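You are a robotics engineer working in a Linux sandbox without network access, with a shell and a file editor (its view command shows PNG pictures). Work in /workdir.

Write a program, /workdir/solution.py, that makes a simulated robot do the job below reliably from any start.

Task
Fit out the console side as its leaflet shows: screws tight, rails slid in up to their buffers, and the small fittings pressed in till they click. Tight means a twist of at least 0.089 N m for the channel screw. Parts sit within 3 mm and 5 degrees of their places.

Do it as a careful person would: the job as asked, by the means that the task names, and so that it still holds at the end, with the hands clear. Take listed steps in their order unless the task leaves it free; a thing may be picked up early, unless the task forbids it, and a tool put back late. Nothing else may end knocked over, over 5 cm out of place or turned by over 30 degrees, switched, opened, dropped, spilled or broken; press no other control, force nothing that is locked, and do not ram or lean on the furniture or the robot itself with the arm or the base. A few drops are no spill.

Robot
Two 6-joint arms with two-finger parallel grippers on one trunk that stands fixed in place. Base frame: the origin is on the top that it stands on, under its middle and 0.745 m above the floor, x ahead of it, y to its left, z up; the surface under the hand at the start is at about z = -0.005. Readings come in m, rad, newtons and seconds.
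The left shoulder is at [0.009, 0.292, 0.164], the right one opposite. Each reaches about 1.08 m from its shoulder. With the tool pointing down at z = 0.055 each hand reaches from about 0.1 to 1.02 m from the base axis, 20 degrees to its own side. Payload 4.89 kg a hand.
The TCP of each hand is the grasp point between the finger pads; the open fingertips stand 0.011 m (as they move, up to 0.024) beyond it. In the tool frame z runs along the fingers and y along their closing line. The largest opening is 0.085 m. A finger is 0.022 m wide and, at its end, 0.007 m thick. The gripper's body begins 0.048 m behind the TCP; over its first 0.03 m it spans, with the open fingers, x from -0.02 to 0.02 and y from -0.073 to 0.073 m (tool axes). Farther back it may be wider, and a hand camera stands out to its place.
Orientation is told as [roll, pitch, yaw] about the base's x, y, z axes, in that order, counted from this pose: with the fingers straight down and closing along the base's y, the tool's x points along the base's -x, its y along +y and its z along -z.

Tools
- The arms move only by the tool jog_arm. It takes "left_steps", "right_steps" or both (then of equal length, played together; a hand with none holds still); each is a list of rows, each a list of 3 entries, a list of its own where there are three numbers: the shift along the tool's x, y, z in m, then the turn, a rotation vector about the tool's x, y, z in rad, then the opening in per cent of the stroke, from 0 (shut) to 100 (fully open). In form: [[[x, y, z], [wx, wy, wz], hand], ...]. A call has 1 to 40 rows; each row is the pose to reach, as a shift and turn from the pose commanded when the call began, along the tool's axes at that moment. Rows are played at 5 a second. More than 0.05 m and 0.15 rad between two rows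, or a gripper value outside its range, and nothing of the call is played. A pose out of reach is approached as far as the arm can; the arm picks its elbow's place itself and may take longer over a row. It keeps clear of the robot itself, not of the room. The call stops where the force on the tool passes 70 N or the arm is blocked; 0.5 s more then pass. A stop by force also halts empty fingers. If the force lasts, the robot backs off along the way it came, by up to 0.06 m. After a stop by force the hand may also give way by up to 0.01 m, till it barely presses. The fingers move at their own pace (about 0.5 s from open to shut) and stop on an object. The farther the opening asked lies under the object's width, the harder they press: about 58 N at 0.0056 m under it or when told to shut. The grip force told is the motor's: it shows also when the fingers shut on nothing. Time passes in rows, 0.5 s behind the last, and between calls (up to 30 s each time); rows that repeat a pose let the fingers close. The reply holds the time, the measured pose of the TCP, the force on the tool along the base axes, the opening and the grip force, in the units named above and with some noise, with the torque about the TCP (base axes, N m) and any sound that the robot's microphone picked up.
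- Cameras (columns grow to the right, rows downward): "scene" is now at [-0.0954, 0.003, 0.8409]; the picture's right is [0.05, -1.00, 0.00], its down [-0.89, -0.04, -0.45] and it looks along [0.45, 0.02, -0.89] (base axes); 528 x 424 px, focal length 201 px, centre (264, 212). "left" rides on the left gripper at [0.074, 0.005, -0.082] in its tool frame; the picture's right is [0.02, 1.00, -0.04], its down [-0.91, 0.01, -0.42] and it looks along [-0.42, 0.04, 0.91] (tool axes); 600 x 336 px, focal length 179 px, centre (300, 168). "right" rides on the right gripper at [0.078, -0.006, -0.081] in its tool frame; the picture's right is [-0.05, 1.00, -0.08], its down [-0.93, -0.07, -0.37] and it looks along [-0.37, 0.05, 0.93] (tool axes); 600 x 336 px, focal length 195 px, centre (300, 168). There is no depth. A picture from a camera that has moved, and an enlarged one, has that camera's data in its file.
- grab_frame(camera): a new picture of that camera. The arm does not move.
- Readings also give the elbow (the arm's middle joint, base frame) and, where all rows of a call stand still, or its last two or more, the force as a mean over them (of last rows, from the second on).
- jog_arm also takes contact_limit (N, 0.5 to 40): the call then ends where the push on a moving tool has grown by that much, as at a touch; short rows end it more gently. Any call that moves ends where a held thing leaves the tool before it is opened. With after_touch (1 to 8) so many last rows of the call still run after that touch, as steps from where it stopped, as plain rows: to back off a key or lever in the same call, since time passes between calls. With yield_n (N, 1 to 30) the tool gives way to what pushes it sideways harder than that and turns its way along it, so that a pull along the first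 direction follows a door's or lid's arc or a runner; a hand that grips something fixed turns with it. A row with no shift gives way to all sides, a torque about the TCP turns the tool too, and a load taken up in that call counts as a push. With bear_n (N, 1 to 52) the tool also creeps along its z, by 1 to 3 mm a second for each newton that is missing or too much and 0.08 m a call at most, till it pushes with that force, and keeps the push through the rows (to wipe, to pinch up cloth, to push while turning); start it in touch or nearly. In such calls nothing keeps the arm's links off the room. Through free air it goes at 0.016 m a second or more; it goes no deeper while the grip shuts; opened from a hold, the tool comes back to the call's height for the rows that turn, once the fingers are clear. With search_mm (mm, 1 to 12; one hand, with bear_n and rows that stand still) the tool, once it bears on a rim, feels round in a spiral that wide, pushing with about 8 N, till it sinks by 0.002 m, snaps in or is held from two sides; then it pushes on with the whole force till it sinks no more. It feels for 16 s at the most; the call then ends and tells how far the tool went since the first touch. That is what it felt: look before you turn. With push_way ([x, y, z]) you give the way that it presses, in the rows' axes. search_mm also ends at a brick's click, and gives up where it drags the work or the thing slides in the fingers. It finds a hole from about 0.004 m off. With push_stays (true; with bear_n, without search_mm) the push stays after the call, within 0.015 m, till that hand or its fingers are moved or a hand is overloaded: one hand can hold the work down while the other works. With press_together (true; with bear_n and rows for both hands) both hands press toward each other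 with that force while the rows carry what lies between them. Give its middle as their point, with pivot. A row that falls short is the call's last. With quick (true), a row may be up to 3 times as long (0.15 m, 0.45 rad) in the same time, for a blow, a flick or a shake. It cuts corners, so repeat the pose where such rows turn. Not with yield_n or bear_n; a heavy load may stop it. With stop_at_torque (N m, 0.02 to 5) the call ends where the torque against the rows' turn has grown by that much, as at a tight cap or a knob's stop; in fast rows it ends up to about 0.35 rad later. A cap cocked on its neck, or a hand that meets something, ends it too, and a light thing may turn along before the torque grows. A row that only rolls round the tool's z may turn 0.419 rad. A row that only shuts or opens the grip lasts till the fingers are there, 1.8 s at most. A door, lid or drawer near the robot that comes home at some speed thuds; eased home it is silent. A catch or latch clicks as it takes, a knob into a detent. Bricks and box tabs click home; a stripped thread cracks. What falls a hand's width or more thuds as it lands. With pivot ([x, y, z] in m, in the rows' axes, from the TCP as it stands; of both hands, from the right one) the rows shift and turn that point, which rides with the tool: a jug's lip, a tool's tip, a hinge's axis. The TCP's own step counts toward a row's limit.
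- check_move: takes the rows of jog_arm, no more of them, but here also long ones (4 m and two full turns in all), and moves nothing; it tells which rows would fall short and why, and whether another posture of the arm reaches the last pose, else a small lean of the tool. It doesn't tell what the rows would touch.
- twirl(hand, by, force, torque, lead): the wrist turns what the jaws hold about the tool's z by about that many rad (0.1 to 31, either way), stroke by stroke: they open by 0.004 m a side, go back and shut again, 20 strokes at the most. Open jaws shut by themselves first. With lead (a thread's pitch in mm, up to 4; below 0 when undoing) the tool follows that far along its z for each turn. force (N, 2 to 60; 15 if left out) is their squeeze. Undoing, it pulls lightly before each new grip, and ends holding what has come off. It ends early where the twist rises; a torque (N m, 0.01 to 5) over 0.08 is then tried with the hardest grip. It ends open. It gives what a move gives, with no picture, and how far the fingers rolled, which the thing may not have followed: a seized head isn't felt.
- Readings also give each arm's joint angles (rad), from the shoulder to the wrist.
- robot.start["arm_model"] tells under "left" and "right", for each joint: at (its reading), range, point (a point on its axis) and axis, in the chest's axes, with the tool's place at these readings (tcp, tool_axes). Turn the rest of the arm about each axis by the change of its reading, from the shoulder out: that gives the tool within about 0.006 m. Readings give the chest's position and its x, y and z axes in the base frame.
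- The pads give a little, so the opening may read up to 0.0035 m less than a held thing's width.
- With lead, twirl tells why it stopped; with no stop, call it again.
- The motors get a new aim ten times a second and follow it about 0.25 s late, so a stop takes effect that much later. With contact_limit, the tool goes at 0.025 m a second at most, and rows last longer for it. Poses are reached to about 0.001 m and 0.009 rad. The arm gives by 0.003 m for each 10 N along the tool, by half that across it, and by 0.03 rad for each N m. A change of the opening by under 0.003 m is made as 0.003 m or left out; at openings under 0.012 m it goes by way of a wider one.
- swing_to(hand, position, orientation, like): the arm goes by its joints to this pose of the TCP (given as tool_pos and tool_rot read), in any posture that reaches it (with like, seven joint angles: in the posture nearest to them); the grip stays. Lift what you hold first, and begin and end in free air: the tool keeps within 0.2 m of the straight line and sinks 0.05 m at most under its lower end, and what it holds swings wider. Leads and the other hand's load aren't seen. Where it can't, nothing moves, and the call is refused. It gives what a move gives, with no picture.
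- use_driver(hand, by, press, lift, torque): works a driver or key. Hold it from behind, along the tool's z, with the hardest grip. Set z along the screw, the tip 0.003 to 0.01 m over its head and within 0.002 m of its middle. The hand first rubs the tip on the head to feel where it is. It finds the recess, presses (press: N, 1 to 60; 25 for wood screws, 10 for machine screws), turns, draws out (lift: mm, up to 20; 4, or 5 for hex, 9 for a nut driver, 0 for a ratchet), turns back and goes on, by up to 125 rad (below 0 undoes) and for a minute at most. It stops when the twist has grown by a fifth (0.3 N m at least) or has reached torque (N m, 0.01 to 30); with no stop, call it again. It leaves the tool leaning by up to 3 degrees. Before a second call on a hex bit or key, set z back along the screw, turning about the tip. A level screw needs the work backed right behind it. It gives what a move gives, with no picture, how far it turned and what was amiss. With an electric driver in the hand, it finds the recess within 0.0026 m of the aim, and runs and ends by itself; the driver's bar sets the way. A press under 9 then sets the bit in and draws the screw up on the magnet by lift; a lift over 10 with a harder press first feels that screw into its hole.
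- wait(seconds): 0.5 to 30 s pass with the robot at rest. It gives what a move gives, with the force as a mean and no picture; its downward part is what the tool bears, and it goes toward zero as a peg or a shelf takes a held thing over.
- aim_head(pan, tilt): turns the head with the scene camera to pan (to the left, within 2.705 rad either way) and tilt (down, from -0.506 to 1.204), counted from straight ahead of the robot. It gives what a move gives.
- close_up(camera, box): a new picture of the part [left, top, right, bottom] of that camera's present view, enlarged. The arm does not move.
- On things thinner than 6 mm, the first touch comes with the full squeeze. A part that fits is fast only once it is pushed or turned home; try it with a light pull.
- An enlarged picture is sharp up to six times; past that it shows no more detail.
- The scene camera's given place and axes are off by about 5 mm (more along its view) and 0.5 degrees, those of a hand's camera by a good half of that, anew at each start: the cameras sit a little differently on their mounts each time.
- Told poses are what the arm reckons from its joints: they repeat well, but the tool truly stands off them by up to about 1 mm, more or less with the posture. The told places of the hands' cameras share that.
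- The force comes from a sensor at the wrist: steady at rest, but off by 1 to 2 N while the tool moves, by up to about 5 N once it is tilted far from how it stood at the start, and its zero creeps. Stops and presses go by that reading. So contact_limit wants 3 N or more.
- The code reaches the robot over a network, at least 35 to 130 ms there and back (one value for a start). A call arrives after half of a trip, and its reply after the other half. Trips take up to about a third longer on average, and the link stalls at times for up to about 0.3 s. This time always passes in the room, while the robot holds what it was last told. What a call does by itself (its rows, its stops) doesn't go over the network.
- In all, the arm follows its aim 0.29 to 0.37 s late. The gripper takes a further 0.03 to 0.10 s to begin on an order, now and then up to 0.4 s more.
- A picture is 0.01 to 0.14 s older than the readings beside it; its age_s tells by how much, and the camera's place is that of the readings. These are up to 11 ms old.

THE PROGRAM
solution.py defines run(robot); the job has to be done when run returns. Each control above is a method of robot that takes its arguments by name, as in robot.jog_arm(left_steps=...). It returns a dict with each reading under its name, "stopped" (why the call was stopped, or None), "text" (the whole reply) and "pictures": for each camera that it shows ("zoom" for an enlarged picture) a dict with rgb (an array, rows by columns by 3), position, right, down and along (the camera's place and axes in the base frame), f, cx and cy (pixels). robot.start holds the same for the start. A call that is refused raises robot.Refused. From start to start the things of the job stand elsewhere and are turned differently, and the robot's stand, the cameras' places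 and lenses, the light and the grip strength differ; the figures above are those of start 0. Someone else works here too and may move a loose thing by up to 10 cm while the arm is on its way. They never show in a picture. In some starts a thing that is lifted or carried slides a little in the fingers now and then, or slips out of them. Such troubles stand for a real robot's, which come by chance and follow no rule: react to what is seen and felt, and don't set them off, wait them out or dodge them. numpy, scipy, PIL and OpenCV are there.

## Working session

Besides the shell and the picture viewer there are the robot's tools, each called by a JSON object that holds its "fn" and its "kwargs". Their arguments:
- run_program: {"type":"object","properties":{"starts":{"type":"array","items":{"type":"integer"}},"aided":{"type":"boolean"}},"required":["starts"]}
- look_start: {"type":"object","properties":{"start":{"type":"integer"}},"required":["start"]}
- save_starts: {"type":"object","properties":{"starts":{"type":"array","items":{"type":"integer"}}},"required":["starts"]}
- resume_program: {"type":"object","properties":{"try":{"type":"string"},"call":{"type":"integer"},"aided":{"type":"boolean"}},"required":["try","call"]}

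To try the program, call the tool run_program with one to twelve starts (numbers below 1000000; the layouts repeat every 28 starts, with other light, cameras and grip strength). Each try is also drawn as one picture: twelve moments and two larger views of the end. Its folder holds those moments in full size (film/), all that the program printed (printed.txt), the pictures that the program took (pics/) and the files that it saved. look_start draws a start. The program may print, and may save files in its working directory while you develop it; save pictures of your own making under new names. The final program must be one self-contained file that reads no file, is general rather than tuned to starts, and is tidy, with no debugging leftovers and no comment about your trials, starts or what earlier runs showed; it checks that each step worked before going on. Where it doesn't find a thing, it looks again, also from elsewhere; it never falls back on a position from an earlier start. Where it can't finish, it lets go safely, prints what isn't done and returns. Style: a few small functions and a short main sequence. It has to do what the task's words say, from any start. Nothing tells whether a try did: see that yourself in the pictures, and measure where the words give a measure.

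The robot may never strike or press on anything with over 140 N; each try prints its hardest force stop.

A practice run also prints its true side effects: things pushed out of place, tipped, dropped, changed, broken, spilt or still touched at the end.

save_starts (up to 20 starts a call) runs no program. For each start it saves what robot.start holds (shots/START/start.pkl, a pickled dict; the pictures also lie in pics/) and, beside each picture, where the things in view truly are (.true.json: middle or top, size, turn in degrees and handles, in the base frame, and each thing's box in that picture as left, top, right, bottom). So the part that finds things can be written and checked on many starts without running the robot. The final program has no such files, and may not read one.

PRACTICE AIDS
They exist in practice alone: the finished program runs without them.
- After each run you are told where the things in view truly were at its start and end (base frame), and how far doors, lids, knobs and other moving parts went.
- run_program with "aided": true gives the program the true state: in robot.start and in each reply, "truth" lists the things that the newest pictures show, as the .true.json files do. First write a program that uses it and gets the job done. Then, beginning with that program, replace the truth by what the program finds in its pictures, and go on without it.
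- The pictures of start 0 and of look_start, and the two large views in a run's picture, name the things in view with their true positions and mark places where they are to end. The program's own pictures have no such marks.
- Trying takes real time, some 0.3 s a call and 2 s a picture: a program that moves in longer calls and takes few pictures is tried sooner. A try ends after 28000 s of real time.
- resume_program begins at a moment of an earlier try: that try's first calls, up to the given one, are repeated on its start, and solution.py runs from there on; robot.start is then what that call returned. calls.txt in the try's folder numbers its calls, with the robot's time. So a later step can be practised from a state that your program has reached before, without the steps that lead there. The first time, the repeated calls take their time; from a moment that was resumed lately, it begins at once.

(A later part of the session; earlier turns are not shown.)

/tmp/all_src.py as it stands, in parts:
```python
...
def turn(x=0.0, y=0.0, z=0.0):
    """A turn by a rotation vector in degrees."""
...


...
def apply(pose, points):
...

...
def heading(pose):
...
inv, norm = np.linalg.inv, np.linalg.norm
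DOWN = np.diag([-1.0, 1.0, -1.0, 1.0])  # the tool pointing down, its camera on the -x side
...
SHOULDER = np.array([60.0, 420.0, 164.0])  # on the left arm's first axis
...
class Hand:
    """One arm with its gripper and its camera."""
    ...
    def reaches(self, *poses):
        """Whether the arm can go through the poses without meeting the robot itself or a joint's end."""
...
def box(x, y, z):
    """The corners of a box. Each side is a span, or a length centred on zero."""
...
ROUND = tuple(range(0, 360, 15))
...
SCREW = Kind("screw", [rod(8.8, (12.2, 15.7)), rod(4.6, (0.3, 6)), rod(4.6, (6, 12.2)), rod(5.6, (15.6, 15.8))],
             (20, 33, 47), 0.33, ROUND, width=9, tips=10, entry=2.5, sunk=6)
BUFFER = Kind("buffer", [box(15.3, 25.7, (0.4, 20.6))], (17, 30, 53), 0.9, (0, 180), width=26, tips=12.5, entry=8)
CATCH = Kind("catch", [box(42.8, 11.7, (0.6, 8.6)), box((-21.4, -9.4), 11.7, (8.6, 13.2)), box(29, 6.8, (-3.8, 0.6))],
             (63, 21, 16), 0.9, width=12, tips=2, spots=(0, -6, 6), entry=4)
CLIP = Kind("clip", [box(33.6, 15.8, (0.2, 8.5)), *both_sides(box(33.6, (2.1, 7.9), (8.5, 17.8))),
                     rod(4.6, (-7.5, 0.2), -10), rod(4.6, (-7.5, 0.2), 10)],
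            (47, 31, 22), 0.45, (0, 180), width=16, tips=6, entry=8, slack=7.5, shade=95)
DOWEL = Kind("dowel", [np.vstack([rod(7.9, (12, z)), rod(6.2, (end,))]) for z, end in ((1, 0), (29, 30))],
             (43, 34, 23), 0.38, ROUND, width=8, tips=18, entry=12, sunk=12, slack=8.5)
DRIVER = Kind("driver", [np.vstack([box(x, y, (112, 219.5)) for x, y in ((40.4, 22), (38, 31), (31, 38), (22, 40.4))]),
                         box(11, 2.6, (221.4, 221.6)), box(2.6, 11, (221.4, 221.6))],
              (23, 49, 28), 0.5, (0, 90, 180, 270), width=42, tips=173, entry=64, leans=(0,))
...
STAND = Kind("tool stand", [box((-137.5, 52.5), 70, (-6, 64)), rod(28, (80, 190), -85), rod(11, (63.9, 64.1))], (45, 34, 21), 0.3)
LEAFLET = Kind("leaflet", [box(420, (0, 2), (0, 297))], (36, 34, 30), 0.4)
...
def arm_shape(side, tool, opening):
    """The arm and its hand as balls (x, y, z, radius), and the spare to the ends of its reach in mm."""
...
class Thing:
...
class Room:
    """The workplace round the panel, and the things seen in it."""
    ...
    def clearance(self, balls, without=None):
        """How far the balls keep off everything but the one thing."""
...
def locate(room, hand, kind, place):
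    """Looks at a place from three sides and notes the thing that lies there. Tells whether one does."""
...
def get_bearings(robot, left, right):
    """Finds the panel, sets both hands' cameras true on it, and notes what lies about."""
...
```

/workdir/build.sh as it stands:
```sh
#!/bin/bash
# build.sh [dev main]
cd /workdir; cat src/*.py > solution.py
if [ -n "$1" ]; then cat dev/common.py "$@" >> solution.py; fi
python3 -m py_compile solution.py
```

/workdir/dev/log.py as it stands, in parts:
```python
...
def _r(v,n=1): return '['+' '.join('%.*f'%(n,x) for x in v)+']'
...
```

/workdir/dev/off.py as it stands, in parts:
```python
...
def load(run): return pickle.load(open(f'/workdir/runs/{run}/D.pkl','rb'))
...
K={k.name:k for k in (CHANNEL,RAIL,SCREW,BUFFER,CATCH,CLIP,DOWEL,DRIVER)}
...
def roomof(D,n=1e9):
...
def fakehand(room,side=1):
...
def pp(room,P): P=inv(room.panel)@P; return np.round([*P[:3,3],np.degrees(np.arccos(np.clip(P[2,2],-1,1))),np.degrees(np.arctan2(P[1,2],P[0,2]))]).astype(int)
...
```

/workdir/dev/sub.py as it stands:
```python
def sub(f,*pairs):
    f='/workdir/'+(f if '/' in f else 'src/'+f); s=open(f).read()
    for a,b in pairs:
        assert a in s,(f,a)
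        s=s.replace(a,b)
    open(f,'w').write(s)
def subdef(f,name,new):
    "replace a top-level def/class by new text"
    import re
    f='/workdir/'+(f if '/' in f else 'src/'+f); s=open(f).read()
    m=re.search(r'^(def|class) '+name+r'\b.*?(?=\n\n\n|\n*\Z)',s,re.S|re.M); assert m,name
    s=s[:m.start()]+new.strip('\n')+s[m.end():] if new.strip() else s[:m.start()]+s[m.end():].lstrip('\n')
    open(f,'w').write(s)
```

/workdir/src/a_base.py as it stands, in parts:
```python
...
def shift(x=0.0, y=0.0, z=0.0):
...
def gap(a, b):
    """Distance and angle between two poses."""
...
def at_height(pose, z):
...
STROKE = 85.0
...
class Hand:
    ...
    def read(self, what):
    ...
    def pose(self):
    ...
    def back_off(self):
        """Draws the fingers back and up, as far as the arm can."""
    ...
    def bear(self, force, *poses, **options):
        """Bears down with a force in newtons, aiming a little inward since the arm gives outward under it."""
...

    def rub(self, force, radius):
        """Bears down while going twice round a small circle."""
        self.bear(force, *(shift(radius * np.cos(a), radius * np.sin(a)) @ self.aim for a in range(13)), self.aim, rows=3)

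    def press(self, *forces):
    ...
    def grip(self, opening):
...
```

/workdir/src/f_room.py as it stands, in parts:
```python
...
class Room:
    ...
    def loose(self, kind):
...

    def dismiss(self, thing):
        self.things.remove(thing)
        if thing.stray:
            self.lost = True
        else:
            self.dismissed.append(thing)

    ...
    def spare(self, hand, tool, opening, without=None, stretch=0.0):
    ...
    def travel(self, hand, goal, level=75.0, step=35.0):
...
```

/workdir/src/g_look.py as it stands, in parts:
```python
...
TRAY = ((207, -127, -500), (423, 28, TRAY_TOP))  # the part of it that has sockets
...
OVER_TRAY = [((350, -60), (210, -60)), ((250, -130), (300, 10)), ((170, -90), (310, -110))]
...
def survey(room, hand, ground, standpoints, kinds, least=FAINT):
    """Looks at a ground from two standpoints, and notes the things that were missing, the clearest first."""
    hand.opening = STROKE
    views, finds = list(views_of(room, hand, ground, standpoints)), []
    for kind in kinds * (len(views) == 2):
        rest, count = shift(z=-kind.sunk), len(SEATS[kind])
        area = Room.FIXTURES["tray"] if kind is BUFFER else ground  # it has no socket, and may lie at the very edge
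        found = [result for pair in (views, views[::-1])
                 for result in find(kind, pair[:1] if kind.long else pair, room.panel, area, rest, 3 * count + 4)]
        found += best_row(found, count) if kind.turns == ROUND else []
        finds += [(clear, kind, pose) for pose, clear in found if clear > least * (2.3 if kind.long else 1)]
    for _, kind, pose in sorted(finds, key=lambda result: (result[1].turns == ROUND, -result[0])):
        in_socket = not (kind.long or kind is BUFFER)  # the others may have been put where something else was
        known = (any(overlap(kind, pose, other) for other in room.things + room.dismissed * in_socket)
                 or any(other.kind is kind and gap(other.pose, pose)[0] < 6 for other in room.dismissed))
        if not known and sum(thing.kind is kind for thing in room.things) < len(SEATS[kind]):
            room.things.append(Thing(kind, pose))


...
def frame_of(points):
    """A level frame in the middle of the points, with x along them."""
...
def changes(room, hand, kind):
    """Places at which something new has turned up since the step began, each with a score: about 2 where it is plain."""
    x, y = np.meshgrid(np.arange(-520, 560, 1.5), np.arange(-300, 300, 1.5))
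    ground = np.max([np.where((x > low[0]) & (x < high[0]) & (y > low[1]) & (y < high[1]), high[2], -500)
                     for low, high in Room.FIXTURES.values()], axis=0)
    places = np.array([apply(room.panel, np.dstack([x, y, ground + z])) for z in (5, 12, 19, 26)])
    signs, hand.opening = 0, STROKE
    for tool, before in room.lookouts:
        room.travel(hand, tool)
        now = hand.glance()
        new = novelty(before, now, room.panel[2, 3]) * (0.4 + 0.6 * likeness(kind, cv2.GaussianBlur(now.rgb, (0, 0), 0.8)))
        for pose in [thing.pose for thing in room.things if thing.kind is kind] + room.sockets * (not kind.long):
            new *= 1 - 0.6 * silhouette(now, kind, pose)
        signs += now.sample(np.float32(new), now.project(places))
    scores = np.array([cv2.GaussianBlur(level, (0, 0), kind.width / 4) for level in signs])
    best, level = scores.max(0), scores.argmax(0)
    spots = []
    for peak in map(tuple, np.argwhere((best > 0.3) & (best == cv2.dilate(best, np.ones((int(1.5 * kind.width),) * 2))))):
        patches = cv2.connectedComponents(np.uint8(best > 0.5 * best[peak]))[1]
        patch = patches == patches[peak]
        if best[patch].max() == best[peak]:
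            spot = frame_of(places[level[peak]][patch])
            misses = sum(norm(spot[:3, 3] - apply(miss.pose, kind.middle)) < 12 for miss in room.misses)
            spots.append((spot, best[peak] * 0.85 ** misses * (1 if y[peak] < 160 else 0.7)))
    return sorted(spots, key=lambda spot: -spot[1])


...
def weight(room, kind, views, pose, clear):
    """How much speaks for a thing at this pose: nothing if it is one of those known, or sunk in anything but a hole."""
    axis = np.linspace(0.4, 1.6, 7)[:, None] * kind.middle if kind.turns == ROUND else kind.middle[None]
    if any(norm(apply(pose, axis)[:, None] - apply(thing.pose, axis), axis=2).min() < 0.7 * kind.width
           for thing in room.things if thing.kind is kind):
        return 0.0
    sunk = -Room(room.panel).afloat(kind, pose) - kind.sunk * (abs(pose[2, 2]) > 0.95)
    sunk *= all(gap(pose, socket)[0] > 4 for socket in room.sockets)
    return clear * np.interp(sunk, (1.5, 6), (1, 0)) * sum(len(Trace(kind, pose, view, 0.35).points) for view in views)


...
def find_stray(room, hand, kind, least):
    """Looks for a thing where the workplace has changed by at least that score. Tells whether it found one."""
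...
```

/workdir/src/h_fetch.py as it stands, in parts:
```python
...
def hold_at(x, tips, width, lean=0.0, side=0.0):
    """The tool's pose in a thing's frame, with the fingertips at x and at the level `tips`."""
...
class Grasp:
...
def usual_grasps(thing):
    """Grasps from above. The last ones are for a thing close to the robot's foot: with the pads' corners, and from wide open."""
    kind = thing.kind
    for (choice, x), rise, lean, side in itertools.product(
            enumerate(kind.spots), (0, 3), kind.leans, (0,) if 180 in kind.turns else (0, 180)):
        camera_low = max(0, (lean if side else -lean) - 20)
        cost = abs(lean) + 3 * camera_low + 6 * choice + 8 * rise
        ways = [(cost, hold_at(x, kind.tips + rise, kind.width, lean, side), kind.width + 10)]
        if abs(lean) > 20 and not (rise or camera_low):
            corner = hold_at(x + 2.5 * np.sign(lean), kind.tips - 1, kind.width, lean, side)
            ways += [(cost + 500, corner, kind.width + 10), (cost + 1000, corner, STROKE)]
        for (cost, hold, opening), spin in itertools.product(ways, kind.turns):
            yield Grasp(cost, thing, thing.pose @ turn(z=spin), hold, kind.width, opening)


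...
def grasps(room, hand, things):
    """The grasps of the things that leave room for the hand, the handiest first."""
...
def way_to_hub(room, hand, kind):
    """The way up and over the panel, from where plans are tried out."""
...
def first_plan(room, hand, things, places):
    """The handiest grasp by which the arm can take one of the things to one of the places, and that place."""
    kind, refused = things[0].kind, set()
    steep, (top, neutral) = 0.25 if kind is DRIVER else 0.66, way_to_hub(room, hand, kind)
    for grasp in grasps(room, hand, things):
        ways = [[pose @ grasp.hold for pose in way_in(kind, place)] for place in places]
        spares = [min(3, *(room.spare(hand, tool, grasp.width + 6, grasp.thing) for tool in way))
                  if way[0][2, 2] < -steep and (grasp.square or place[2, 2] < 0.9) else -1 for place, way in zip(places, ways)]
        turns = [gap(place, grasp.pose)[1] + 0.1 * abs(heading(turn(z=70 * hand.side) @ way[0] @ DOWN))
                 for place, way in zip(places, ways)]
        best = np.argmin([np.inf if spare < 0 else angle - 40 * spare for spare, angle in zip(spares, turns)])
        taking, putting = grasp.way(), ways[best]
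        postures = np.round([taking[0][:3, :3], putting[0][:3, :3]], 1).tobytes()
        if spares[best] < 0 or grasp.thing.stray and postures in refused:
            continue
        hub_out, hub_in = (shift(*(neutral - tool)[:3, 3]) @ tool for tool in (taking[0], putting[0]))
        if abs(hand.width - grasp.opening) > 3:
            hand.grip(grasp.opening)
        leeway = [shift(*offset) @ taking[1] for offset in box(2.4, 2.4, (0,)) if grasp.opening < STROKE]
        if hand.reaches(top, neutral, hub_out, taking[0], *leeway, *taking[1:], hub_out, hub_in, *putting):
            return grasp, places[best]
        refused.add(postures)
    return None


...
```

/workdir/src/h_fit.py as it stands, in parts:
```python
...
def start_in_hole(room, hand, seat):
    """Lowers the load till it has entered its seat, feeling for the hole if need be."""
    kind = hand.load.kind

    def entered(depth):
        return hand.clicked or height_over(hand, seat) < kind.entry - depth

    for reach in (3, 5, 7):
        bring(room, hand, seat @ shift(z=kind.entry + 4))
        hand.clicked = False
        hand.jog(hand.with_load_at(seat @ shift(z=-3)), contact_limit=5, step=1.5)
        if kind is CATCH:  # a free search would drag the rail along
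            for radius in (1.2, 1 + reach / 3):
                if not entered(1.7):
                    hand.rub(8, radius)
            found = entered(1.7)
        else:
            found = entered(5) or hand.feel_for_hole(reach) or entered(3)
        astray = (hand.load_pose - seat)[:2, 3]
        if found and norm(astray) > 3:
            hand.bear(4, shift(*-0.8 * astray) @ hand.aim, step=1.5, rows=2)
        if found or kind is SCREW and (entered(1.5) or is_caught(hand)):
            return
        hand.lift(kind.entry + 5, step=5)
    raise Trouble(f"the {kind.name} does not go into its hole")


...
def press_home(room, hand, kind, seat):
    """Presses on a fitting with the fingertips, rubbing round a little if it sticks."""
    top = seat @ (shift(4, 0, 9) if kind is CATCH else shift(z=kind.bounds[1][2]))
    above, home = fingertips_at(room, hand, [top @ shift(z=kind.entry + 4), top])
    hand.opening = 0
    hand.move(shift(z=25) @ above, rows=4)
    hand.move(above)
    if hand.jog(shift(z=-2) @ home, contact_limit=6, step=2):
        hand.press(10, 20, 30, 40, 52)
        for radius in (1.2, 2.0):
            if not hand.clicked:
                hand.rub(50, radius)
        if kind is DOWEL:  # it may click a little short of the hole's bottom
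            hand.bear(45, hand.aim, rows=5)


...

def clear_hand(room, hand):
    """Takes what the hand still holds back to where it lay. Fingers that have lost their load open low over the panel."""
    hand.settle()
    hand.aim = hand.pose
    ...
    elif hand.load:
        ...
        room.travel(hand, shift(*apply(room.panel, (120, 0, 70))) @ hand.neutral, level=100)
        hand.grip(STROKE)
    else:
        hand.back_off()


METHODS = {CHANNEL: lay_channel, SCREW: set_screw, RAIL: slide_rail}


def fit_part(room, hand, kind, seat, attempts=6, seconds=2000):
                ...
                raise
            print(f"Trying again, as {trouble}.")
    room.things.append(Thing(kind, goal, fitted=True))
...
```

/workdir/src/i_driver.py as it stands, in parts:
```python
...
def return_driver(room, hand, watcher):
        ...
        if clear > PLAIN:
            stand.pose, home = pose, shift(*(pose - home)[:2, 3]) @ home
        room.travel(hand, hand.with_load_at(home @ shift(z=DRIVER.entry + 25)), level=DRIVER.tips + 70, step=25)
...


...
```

```bash
cd /workdir && python - <<'E'
exec(open('dev/sub.py').read())
sub('src/a_base.py',('''    def rub(self, force, radius):
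        """Bears down while going twice round a small circle."""
        self.bear(force, *(shift(radius * np.cos(a), radius * np.sin(a)) @ self.aim for a in range(13)), self.aim, rows=3)
''','''    def rub(self, force, radius, about):
        """Bears down while going twice round a small circle about a pose."""
        middle = shift(*(about - self.aim)[:2, 3]) @ self.aim
        self.bear(force, *(shift(radius * np.cos(a), radius * np.sin(a)) @ middle for a in range(13)), middle, rows=3)
'''))
sub('src/h_fit.py',("hand.rub(8, radius)","hand.rub(8, radius, hand.aim)"),
("""        for radius in (1.2, 2.0):
            if not hand.clicked:
                hand.rub(50, radius)
""","""        for force, radius in ((45, 2), (45, 3.5), (50, 3.5)):
            if not hand.clicked:
                hand.rub(force, radius, home)
"""),
('''def clear_hand(room, hand):
    """Takes what the hand still holds back to where it lay. Fingers that have lost their load open low over the panel."""
''','''def clear_hand(room, hand, kind, seat):
    """Takes what the hand still holds back to where it lay, or looks at what it has left at the seat.

    Fingers that have lost their load open low over the panel.
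    """
'''),
("""        hand.grip(STROKE)
    else:
        hand.back_off()
""","""        hand.grip(STROKE)
    else:
        at_seat = gap(at_height(hand.pose, 0), at_height(seat, 0))[0] < 120
        hand.back_off()
        if room.lost and at_seat and not kind.long:
            hand.opening = STROKE
            room.lost = not locate(room, hand, kind, seat @ shift(*kind.middle + (0, 0, 4)), 0.8)
"""),
("clear_hand(room, hand)\n            goal","clear_hand(room, hand, kind, seat)\n            goal"),
('print(f"Trying again, as {trouble}.")','print(f"A fresh attempt with the {kind.name}: {trouble}.")'))
E
grep -n "LOCATE" runs/05[3-9]*/log.txt runs/06*/log.txt | sed 's/runs.//; s/.log.txt//' | awk '{k=$3; q=$4; s=$0; sub(/.*true\[/,"",s); split(s,a," "); e=sqrt(a[1]^2+a[2]^2); if ($0 !~ /true/) e=-1; printf "%s %s %s\n", k, (e<0?"none":(e<3?"TRUE":"false")), q}' | sort | awk '{key=$1" "$2; a[key]=a[key]" "$3} END {for(k in a) print k":"a[k]}' | sort | cut -c1-400
```

```text
buffer TRUE: 0.65 0.66 0.85 0.90 0.90 1.00 1.02 1.04 1.05 1.06 1.06 1.13
catch TRUE: 0.47 0.54 0.56 0.60 0.66 0.67 0.69
channel TRUE: 1.24 1.26 1.28 1.41 1.41 1.59
clip TRUE: 0.48 0.61 0.65 0.69
clip false: 0.01 0.11 0.21 0.24
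dowel TRUE: 0.68 0.68 0.69 0.69 0.69 0.70 0.74 0.74 0.82 0.82 0.86 0.86 0.87 0.90 0.90 0.90 0.96 1.07 1.62 1.71 1.72 1.74 1.76 1.78 1.83 1.84 1.85 1.88 1.89 1.89 1.92 1.94 2.05 2.09
dowel false: 0.31 0.32 0.33 0.33 0.33 0.37 0.39 0.41 0.42 0.47 0.50 0.50 0.50 0.51 0.51 0.51 0.51 0.53 0.54 0.67 0.78 0.82 0.83 0.84 0.84 0.84 0.85 0.87
dowel none: 0.22 0.37
rail TRUE: 1.20 1.22 1.26 1.29 1.32
rail false: 0.32
screw TRUE: 0.59 1.47 1.53 1.75 2.44 2.53 2.53
screw false: 0.10 0.24 0.31 0.35 0.41 0.42
```

```bash
cd /workdir && python - <<'E'
exec(open('dev/sub.py').read())
sub('src/h_fit.py',("""        at_seat = gap(at_height(hand.pose, 0), at_height(seat, 0))[0] < 120
        hand.back_off()
        if room.lost and at_seat and not kind.long:
            hand.opening = STROKE
            room.lost = not locate(room, hand, kind, seat @ shift(*kind.middle + (0, 0, 4)), 0.8)
""","""        hand.back_off()
        if room.lost and not kind.long:
            room.lost = not (find_stray(room, hand, kind, 1.15) or locate(room, hand, kind, seat @ shift(z=kind.middle[2] + 4)))
"""),
('''or looks at what it has left at the seat.''','''or looks for what it has let go, also in the seat.'''))
sub('src/g_look.py',("""        if best[patch].max() == best[peak]:
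            spot = frame_of(places[level[peak]][patch])
""","""        spot = frame_of(places[level[peak]][patch])
        known = any(gap(at_height(spot, 0), at_height(thing.pose, 0))[0] < 8 for thing in room.things if thing.kind is kind)
        if best[patch].max() == best[peak] and (best[peak] > 1.15 or not known):
"""),
("""    for _, kind, pose in sorted(finds, key=lambda result: (result[1].turns == ROUND, -result[0])):
""","""    finds.sort(key=lambda result: (result[1].turns == ROUND, room.emptied(result[2]), -result[0]))
    for _, kind, pose in finds:
"""),
("""    sunk *= all(gap(pose, socket)[0] > 4 for socket in room.sockets)
""","""    sunk *= not room.emptied(pose)
"""))
sub('src/f_room.py',("""    def dismiss(self, thing):""",'''    def emptied(self, pose):
        """Whether a thing was drawn from here in the present step."""
        return any(gap(pose, socket)[0] < 4 for socket in self.sockets)

    def dismiss(self, thing):'''))
sub('src/h_fetch.py',("""    kind = thing.kind
    for (choice, x), rise, lean, side in itertools.product(""","""    kind, pose = thing.kind, thing.pose
    if kind.turns == ROUND and not thing.stray:  # so that one of the spins points straight off the right arm's foot
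        pose = pose @ turn(z=np.angle(complex(*pose[:2, 3] - SHOULDER[:2] * (1, -1)), deg=True) - heading(pose))
    for (choice, x), rise, lean, side in itertools.product("""),
("yield Grasp(cost, thing, thing.pose @ turn(z=spin), hold, kind.width, opening)","yield Grasp(cost, thing, pose @ turn(z=spin), hold, kind.width, opening)"))
E
cat > dev/t11.py <<'E'
def trial(robot):
    left, right = Hand(robot, "left"), Hand(robot, "right")
    room = get_bearings(robot, left, right); hand=left
    survey(room,hand,TRAY,OVER_TRAY[0],[DOWEL])
    d=max(room.loose(DOWEL),key=lambda t:apply(inv(room.panel),t.pose[:3,3])[0])
    room.things=[t for t in room.things if t.kind not in (DOWEL,SCREW,CLIP,CATCH,BUFFER)]+[d]
    v=d.pose[:2,3]-SHOULDER[:2]*(1,-1); print('r %.1f'%norm(v),_r(d.pose[:3,3]))
    P=shift(*d.pose[:3,3])@turn(z=np.degrees(np.arctan2(v[1],v[0])))
    top,hub=way_to_hub(room,hand,DOWEL); room.travel(hand,hub)
    for opening in (85,60):
      hand.grip(opening)
      for lean in (30,38,45,52):
        row=[]
        for spin in (-10,-5,0,5,10):
            hold=hold_at(2.5,17,8,lean,0); best=None
            def ok(m):
                tool=P@shift(-m)@turn(z=spin)@hold; pre=tool@shift(z=-60)
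                return hand.reaches(shift(*(hub-pre)[:3,3])@pre,pre,tool)
            lo,hi=-8,16
            for _ in range(4):
                m=(lo+hi)/2
                if ok(m): lo=m
                else: hi=m
            tool=P@turn(z=spin)@hold
            row.append('%.0f/%.0f'%(lo,min(room.spare(hand,t,o,d,stretch=8) for t,o in ((tool,8),(tool,opening),(tool@shift(z=-60),opening)))))
        print(opening,lean,*row)
E
./build.sh dev/log.py dev/t11.py; grep -n "^SHOULDER" src/*.py
```

```text
src/a_base.py:126:SHOULDER = np.array([60.0, 420.0, 164.0])  # on the left arm's first axis
```

{"fn": "run_program", "kwargs": {"starts": [24,5], "aided": true}}

```text
start 24: the program ran to its end; ended at 135 s after 240 calls; force stops 0; side effects: none; picture: runs/067_start24/film.png
truly, at the start (base frame, m): runner channel middle [0.274, 0.35, 0.007], turned -94.0 degrees; runner rail middle [0.413, 0.312, 0.016], turned -94.0 degrees; runner channel middle [0.345, 0.341, 0.007], turned -98.0 degrees; runner rail middle [0.491, 0.343, 0.016], turned -99.0 degrees; runner buffer middle [0.266, -0.227, 0.021], turned -90.0 degrees; release catch middle [0.306, -0.267, 0.015], turned -99.0 degrees; panel clip middle [0.253, -0.32, 0.015], turned -9.0 degrees; runner buffer middle [0.26, -0.272, 0.021], turned -102.0 degrees; release catch middle [0.292, -0.356, 0.015], turned -99.0 degrees; panel clip middle [0.243, -0.384, 0.015], turned -9.0 degrees; fluted dowel middle [0.168, -0.272, 0.013], turned -99.0 degrees; fluted dowel middle [0.162, -0.312, 0.013], turned -99.0 degrees; fluted dowel middle [0.156, -0.351, 0.013], turned -99.0 degrees; console side leaflet middle [0.633, 0.112, 0.127], turned -93.0 degrees; electric cross screwdriver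 middle [0.43, -0.336, 0.153], turned -82.0 degrees; way bar (green end pushed in: it drives in; red: o middle [0.425, -0.337, 0.103], slid to 0.005 (shut -0.005, open 0.005)
truly, at the end (base frame, m): runner channel middle [0.274, 0.35, 0.007], turned -94.0 degrees; runner rail middle [0.413, 0.312, 0.016], turned -94.0 degrees; runner channel middle [0.345, 0.341, 0.007], turned -98.0 degrees; runner rail middle [0.491, 0.343, 0.016], turned -99.0 degrees; runner buffer middle [0.266, -0.227, 0.021], turned -90.0 degrees; release catch middle [0.306, -0.267, 0.015], turned -99.0 degrees; panel clip middle [0.253, -0.32, 0.015], turned -9.0 degrees; runner buffer middle [0.26, -0.272, 0.021], turned -102.0 degrees; release catch middle [0.292, -0.356, 0.015], turned -99.0 degrees; panel clip middle [0.243, -0.384, 0.015], turned -9.0 degrees; channel screw middle [0.219, -0.224, 0.012], turned -99.0 degrees; channel screw middle [0.212, -0.273, 0.012], turned -99.0 degrees; channel screw middle [0.204, -0.323, 0.012], turned -99.0 degrees; channel screw middle [0.197, -0.372, 0.012], turned -99.0 degrees; fluted dowel middle [0.18, -0.193, 0.013], turned -99.0 degrees; fluted dowel middle [0.174, -0.232, 0.013], turned -99.0 degrees
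truly, parts that move: way bar (green end pushed in: it drives in; red: o slides from -5 (shut) to 5 (open) mm: 5 at the start, 5 to 5 on the way, 5 at the end; electric cross screwdriver shaft turns from 0 (shut) to 360 (open) degrees: 0.1 at the start, 0.1 to 0.1 on the way, 0.1 at the end
r 94.9 [150.0 -390.1 -1.8]
85 30 -6/-6 -6/-6 -6/-6 -6/-6 -8/-6
85 38 -4/-29 1/-15 4/1 2/2 -2/2
85 45 -0/-33 2/-14 7/-10 4/-3 1/2
85 52 1/-48 6/-47 8/-43 7/-21 2/-16
60 30 -8/-6 -6/-6 -6/-6 -6/-6 -8/-6
60 38 -8/-29 -6/-15 -4/1 -2/2 -6/2
60 45 -8/-33 -5/-14 -2/-10 -2/-3 -5/2
60 52 -6/-48 -4/-47 -0/-43 -0/-21 -4/-16
calls 240 cpu 23 real 131

start 5: the program ran to its end; ended at 135 s after 240 calls; force stops 0; side effects: none; picture: runs/067_start5/film.png
truly, at the start (base frame, m): runner channel middle [0.234, 0.343, 0.009], turned -95.0 degrees; runner rail middle [0.427, 0.362, 0.018], turned -87.0 degrees; runner channel middle [0.344, 0.316, 0.009], turned -95.0 degrees; runner rail middle [0.492, 0.3, 0.018], turned -96.0 degrees; runner buffer middle [0.266, -0.221, 0.023], turned -87.0 degrees; release catch middle [0.304, -0.266, 0.017], turned -98.0 degrees; panel clip middle [0.252, -0.32, 0.017], turned -8.0 degrees; runner buffer middle [0.257, -0.273, 0.023], turned -88.0 degrees; release catch middle [0.291, -0.356, 0.017], turned -98.0 degrees; panel clip middle [0.243, -0.384, 0.017], turned -8.0 degrees; cross screwdriver middle [0.448, -0.322, 0.097], turned -109.0 degrees; electric cross screwdriver middle [0.42, -0.401, 0.155], turned -109.0 degrees; console side leaflet middle [0.608, 0.065, 0.129], turned -94.0 degrees; way bar (green end pushed in: it drives in; red: o middle [0.415, -0.4, 0.105], slid to 0.005 (shut -0.005, open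 0.005); console side middle [0.323, 0.004, 0.029], turned -98.0 degrees; tool block middle [0.435, -0.361, 0.031], turned -109.0 degrees
truly, at the end (base frame, m): runner channel middle [0.234, 0.343, 0.009], turned -95.0 degrees; runner rail middle [0.427, 0.362, 0.018], turned -87.0 degrees; runner channel middle [0.344, 0.316, 0.009], turned -95.0 degrees; runner rail middle [0.492, 0.3, 0.018], turned -96.0 degrees; runner buffer middle [0.266, -0.221, 0.023], turned -87.0 degrees; release catch middle [0.304, -0.266, 0.017], turned -98.0 degrees; panel clip middle [0.252, -0.32, 0.017], turned -8.0 degrees; runner buffer middle [0.257, -0.273, 0.023], turned -88.0 degrees; release catch middle [0.291, -0.356, 0.017], turned -98.0 degrees; panel clip middle [0.243, -0.384, 0.017], turned -8.0 degrees; channel screw middle [0.217, -0.224, 0.014], turned -98.0 degrees; channel screw middle [0.21, -0.273, 0.014], turned -98.0 degrees; channel screw middle [0.203, -0.323, 0.014], turned -98.0 degrees; channel screw middle [0.196, -0.372, 0.014], turned -98.0 degrees; fluted dowel middle [0.178, -0.193, 0.015], turned -98.0 degrees; fluted dowel middle [0.173, -0.232, 0.015], turned -98.0 degrees
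truly, parts that move: way bar (green end pushed in: it drives in; red: o slides from -5 (shut) to 5 (open) mm: 5 at the start, 5 to 5 on the way, 5 at the end; electric cross screwdriver shaft turns from 0 (shut) to 360 (open) degrees: 0.1 at the start, 0.1 to 0.1 on the way, 0.1 at the end
r 94.7 [149.9 -390.2 0.2]
85 30 -8/-6 -6/-6 -6/-7 -8/-6 -8/-6
85 38 -5/2 -0/2 2/2 1/2 -2/2
85 45 -2/-14 2/-1 6/2 4/2 -0/2
85 52 1/-32 4/-18 8/-9 6/1 2/1
60 30 -8/-6 -8/-6 -6/-7 -8/-6 -8/-6
60 38 -8/2 -8/2 -5/2 -4/2 -6/2
60 45 -8/-14 -6/-1 -4/2 -4/2 -6/2
60 52 -8/-32 -5/-18 -2/-9 -0/1 -4/1
calls 240 cpu 25 real 133
```

```bash
cd /workdir; cat > /tmp/cr.py <<'E'
exec(open('dev/off.py').read())
import os
if not os.path.exists('/tmp/stands.pkl'):
    S={}
    for f in sorted(glob.glob('runs/05[3-9]_start*/D.pkl')+glob.glob('runs/06[0-5]_start*/D.pkl'))[::-1]:
        r=f.split('/')[1]; n=int(r.split('start')[1])%28
        if n in S: continue
        try: room=roomof(load(r))
        except Exception: continue
        S[n]=(room.panel,[(t.kind.name,inv(room.panel)@t.pose,t.margin) for t in room.things if t.kind in(STAND,DRIVER,LEAFLET)])
    pickle.dump(S,open('/tmp/stands.pkl','wb'))
S=pickle.load(open('/tmp/stands.pkl','rb'))
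print([(n,int(norm(apply(S[n][0],(415,-115,0))[:2]-(60,-420)))) for n in sorted(S)])
PN=S[24][0]
for n in sorted(S):
    room=Room(PN); room.things=[Thing(K[k],PN@p,margin=m) for k,p,m in S[n][1]]; hand=fakehand(room)
    p=apply(PN,(415,-115,-38)); v=p[:2]-(60,-420); P=shift(*p)@turn(z=np.degrees(np.arctan2(v[1],v[0])))
    def sp(lean,spin):
        tool=P@turn(z=spin)@hold_at(2.5,17,8,lean,0)
        return min(room.spare(hand,t,o,None,stretch=8) for t,o in ((tool,8),(tool,85),(tool@shift(z=-60),85)))
    d=[p for k,p,m in S[n][1] if k=='driver'][0]
    print(n,d[:2,3].round(),' '.join('%4.0f'%sp(*a) for a in ((38,0),(45,0),(36,1),(38,4),(38,-2),(41,6),(41,-4),(45,9),(45,-6))))
E
python /tmp/cr.py
```

```text
[(0, 148), (1, 145), (2, 152), (3, 172), (4, 160), (5, 94), (6, 130), (7, 278), (8, 228), (9, 105), (10, 113), (11, 147), (12, 195), (13, 142), (14, 216), (15, 235), (16, 224), (17, 148), (18, 173), (19, 130), (20, 216), (22, 129), (24, 95), (25, 239), (26, 103), (27, 111)]
0 [312. 143.]    2  -17    2    2    2    2    2    2  -17
1 [337. 210.]    2    2    2    2    2    2    2    2    2
2 [339. 113.]    2  -23    2    2   -4   -2  -13   -6  -28
3 [307. 214.]    2    2    2    2    2    2    2    2    2
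4 [406. 126.]    2  -21    2    2    2    1   -4  -12  -23
5 [387. 154.]    2    2    2    2    2    2    2    2   -3
6 [291. 213.]    2    2    2    2    2    2    2    2    2
7 [355. 146.]    2   -8    2    2    2    2    2    2  -18
8 [399.  99.]    2  -11    2    2   -0    2  -13    2  -25
9 [306. 218.]    2    2    2    2    2    2    2    2    2
10 [369. 175.]    2    2    2    2    2    2    2    2    2
11 [300. 220.]    2    2    2    2    2    2    2    2    2
12 [356. 154.]    2    2    2    2    2    2    2    2  -10
13 [313. 237.]    2    2    2    2    2    2    2    2    2
14 [352. 174.]    2    2    2    2    2    2    2    2    2
15 [325. 194.]    2    2    2    2    2    2    2    2    2
16 [358. 130.]    2  -13    2    2    2    2    0    2  -21
17 [371. 157.]    2    2    2    2    2    2    2    2  -10
18 [352. 153.]    2    1    2    2    2    2    2    2  -11
19 [325. 207.]    2    2    2    2    2    2    2    2    2
20 [381. 108.]    2  -11    2    2    2    2  -10    2  -25
22 [369. 142.]    2   -2    2    2    2    2    2    2  -17
24 [318. 153.]   -4   -9   -0    2  -10    2  -17    2  -23
25 [322. 159.]    2   -4    2    2   -1    2  -10    2  -19
26 [341. 137.]    2  -13    2    2    2    2    1    2  -21
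27 [316. 238.]    2    2    2    2    2    2    2    2    2
```

```bash
cd /workdir && python - <<'E'
exec(open('dev/sub.py').read())
sub('src/h_fetch.py',("""            ways += [(cost + 500, corner, kind.width + 10), (cost + 1000, corner, STROKE)]
""","""            ways.append((cost + 500, corner, kind.width + 10))
            ways += [(cost + 1000 + abs(skew), turn(z=skew) @ corner, STROKE)
                     for skew in ((0, -3, 4, 7) if kind.turns == ROUND else (0,))]
"""),
("for offset in box(2.4, 2.4, (0,)) if grasp.opening < STROKE]","for offset in box(2.4, 2.4, (0,)) / (1 + (grasp.opening == STROKE))]"))
E
sed -n '/^def take/,/^def draw_out/p' src/h_fetch.py | tail -9; cp -r src bak/src_ctx11b; ./build.sh dev/log.py; cat > /tmp/t.py <<'E'
exec(open('dev/off.py').read())
D=load('065_start52'); room=roomof(D,979); hand=fakehand(room)
t=time.time(); G=list(grasps(room,hand,room.loose(DOWEL))); print(time.time()-t,len(G))
for g in G[:40]: print(int(g.cost),pp(room,g.pose@g.hold@DOWN)[3:],end='; ')
E
python /tmp/t.py
```

```text
        room.misses.append(grasp)
        return False
    held = inv(hold)
    held[[0, 2], 3] = apply(inv(hand.pose), thing.pose[:3, 3])[[0, 2]]
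    hand.load = Load(kind, held, hand.width, thing.pose)
    return True


def draw_out(hand):
0.7042932510375977 16
1047 [ 38 131]; 1048 [ 38 146]; 1050 [ 38 128]; 1050 [ 38 120]; 1051 [ 38 143]; 1051 [ 38 135]; 1053 [ 38 123]; 1054 [ 45 131]; 1054 [ 38 138]; 1055 [ 45 146]; 1057 [ 45 128]; 1058 [ 45 143]; 1058 [ 45 135]; 1059 [ 45 150]; 1060 [ 45 123]; 1061 [ 45 138]; 
```

```bash
cd /workdir && cat > /tmp/t.py <<'E'
exec(open('dev/off.py').read())
D=load('065_start52'); room=roomof(D,979); hand=fakehand(room); d=room.loose(DOWEL)[0]
p=d.pose[:3,3]; v=p[:2]-(60,-420); P=shift(*p)@turn(z=np.degrees(np.arctan2(v[1],v[0])))
for lean,spin in ((38,0),(38,4),(45,0),(45,4),(45,7)):
  for back in (0,60):
    tool=P@turn(z=spin)@hold_at(2.5,17,8,lean,0)@shift(z=-back); balls,reach=arm_shape(1,tool,85)
    out=[]
    for t in room.things:
        if t.kind in(STAND,DRIVER):
            r=Room(room.panel@shift(z=-900)); r.FIXTURES={'bench':Room.FIXTURES['bench']}; r.things=[t]; c=[r.clearance(b[None]) for b in balls]; k=np.argmin(c); out.append((t.kind.name,t.margin,int(k),round(c[k]),balls[k].round().tolist()))
    print(lean,spin,back,round(reach),out)
E
python /tmp/t.py
```

```text
38 0 0 6 [('tool stand', 8, 2, -2, [376.0, -194.0, 192.0, 45.0]), ('driver', 5, 76, 49, [309.0, -341.0, 228.0, 47.0])]
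38 0 60 43 [('tool stand', 8, 2, 22, [404.0, -180.0, 243.0, 45.0]), ('driver', 5, 76, 31, [345.0, -330.0, 276.0, 47.0])]
38 4 0 6 [('tool stand', 8, 2, 11, [371.0, -182.0, 187.0, 45.0]), ('driver', 5, 76, 51, [305.0, -330.0, 228.0, 47.0])]
38 4 60 43 [('tool stand', 8, 2, 31, [399.0, -166.0, 238.0, 45.0]), ('driver', 5, 76, 33, [340.0, -316.0, 276.0, 47.0])]
45 0 0 18 [('tool stand', 8, 5, -2, [369.0, -201.0, 228.0, 52.0]), ('driver', 5, 76, 25, [332.0, -334.0, 207.0, 47.0])]
45 0 60 66 [('tool stand', 8, 2, 18, [428.0, -171.0, 225.0, 45.0]), ('driver', 5, 76, -8, [373.0, -321.0, 250.0, 47.0])]
45 4 0 15 [('tool stand', 8, 5, 8, [363.0, -187.0, 221.0, 52.0]), ('driver', 5, 76, 27, [328.0, -321.0, 207.0, 47.0])]
45 4 60 66 [('tool stand', 8, 76, 20, [367.0, -305.0, 250.0, 47.0]), ('driver', 5, 76, -3, [367.0, -305.0, 250.0, 47.0])]
45 7 0 13 [('tool stand', 8, 5, 16, [359.0, -177.0, 216.0, 52.0]), ('driver', 5, 76, 31, [324.0, -312.0, 207.0, 47.0])]
45 7 60 66 [('tool stand', 8, 76, 19, [363.0, -294.0, 250.0, 47.0]), ('driver', 5, 76, 4, [363.0, -294.0, 250.0, 47.0])]
```

```bash
cd /workdir && python - <<'E'
exec(open('dev/sub.py').read())
sub('src/i_driver.py',("stand.pose, home = pose, shift(","stand.pose, stand.margin, home = pose, 5, shift("))
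E
./build.sh dev/log.py; python -m pyflakes solution.py 2>/dev/null | head
```

```text
(no output)
```

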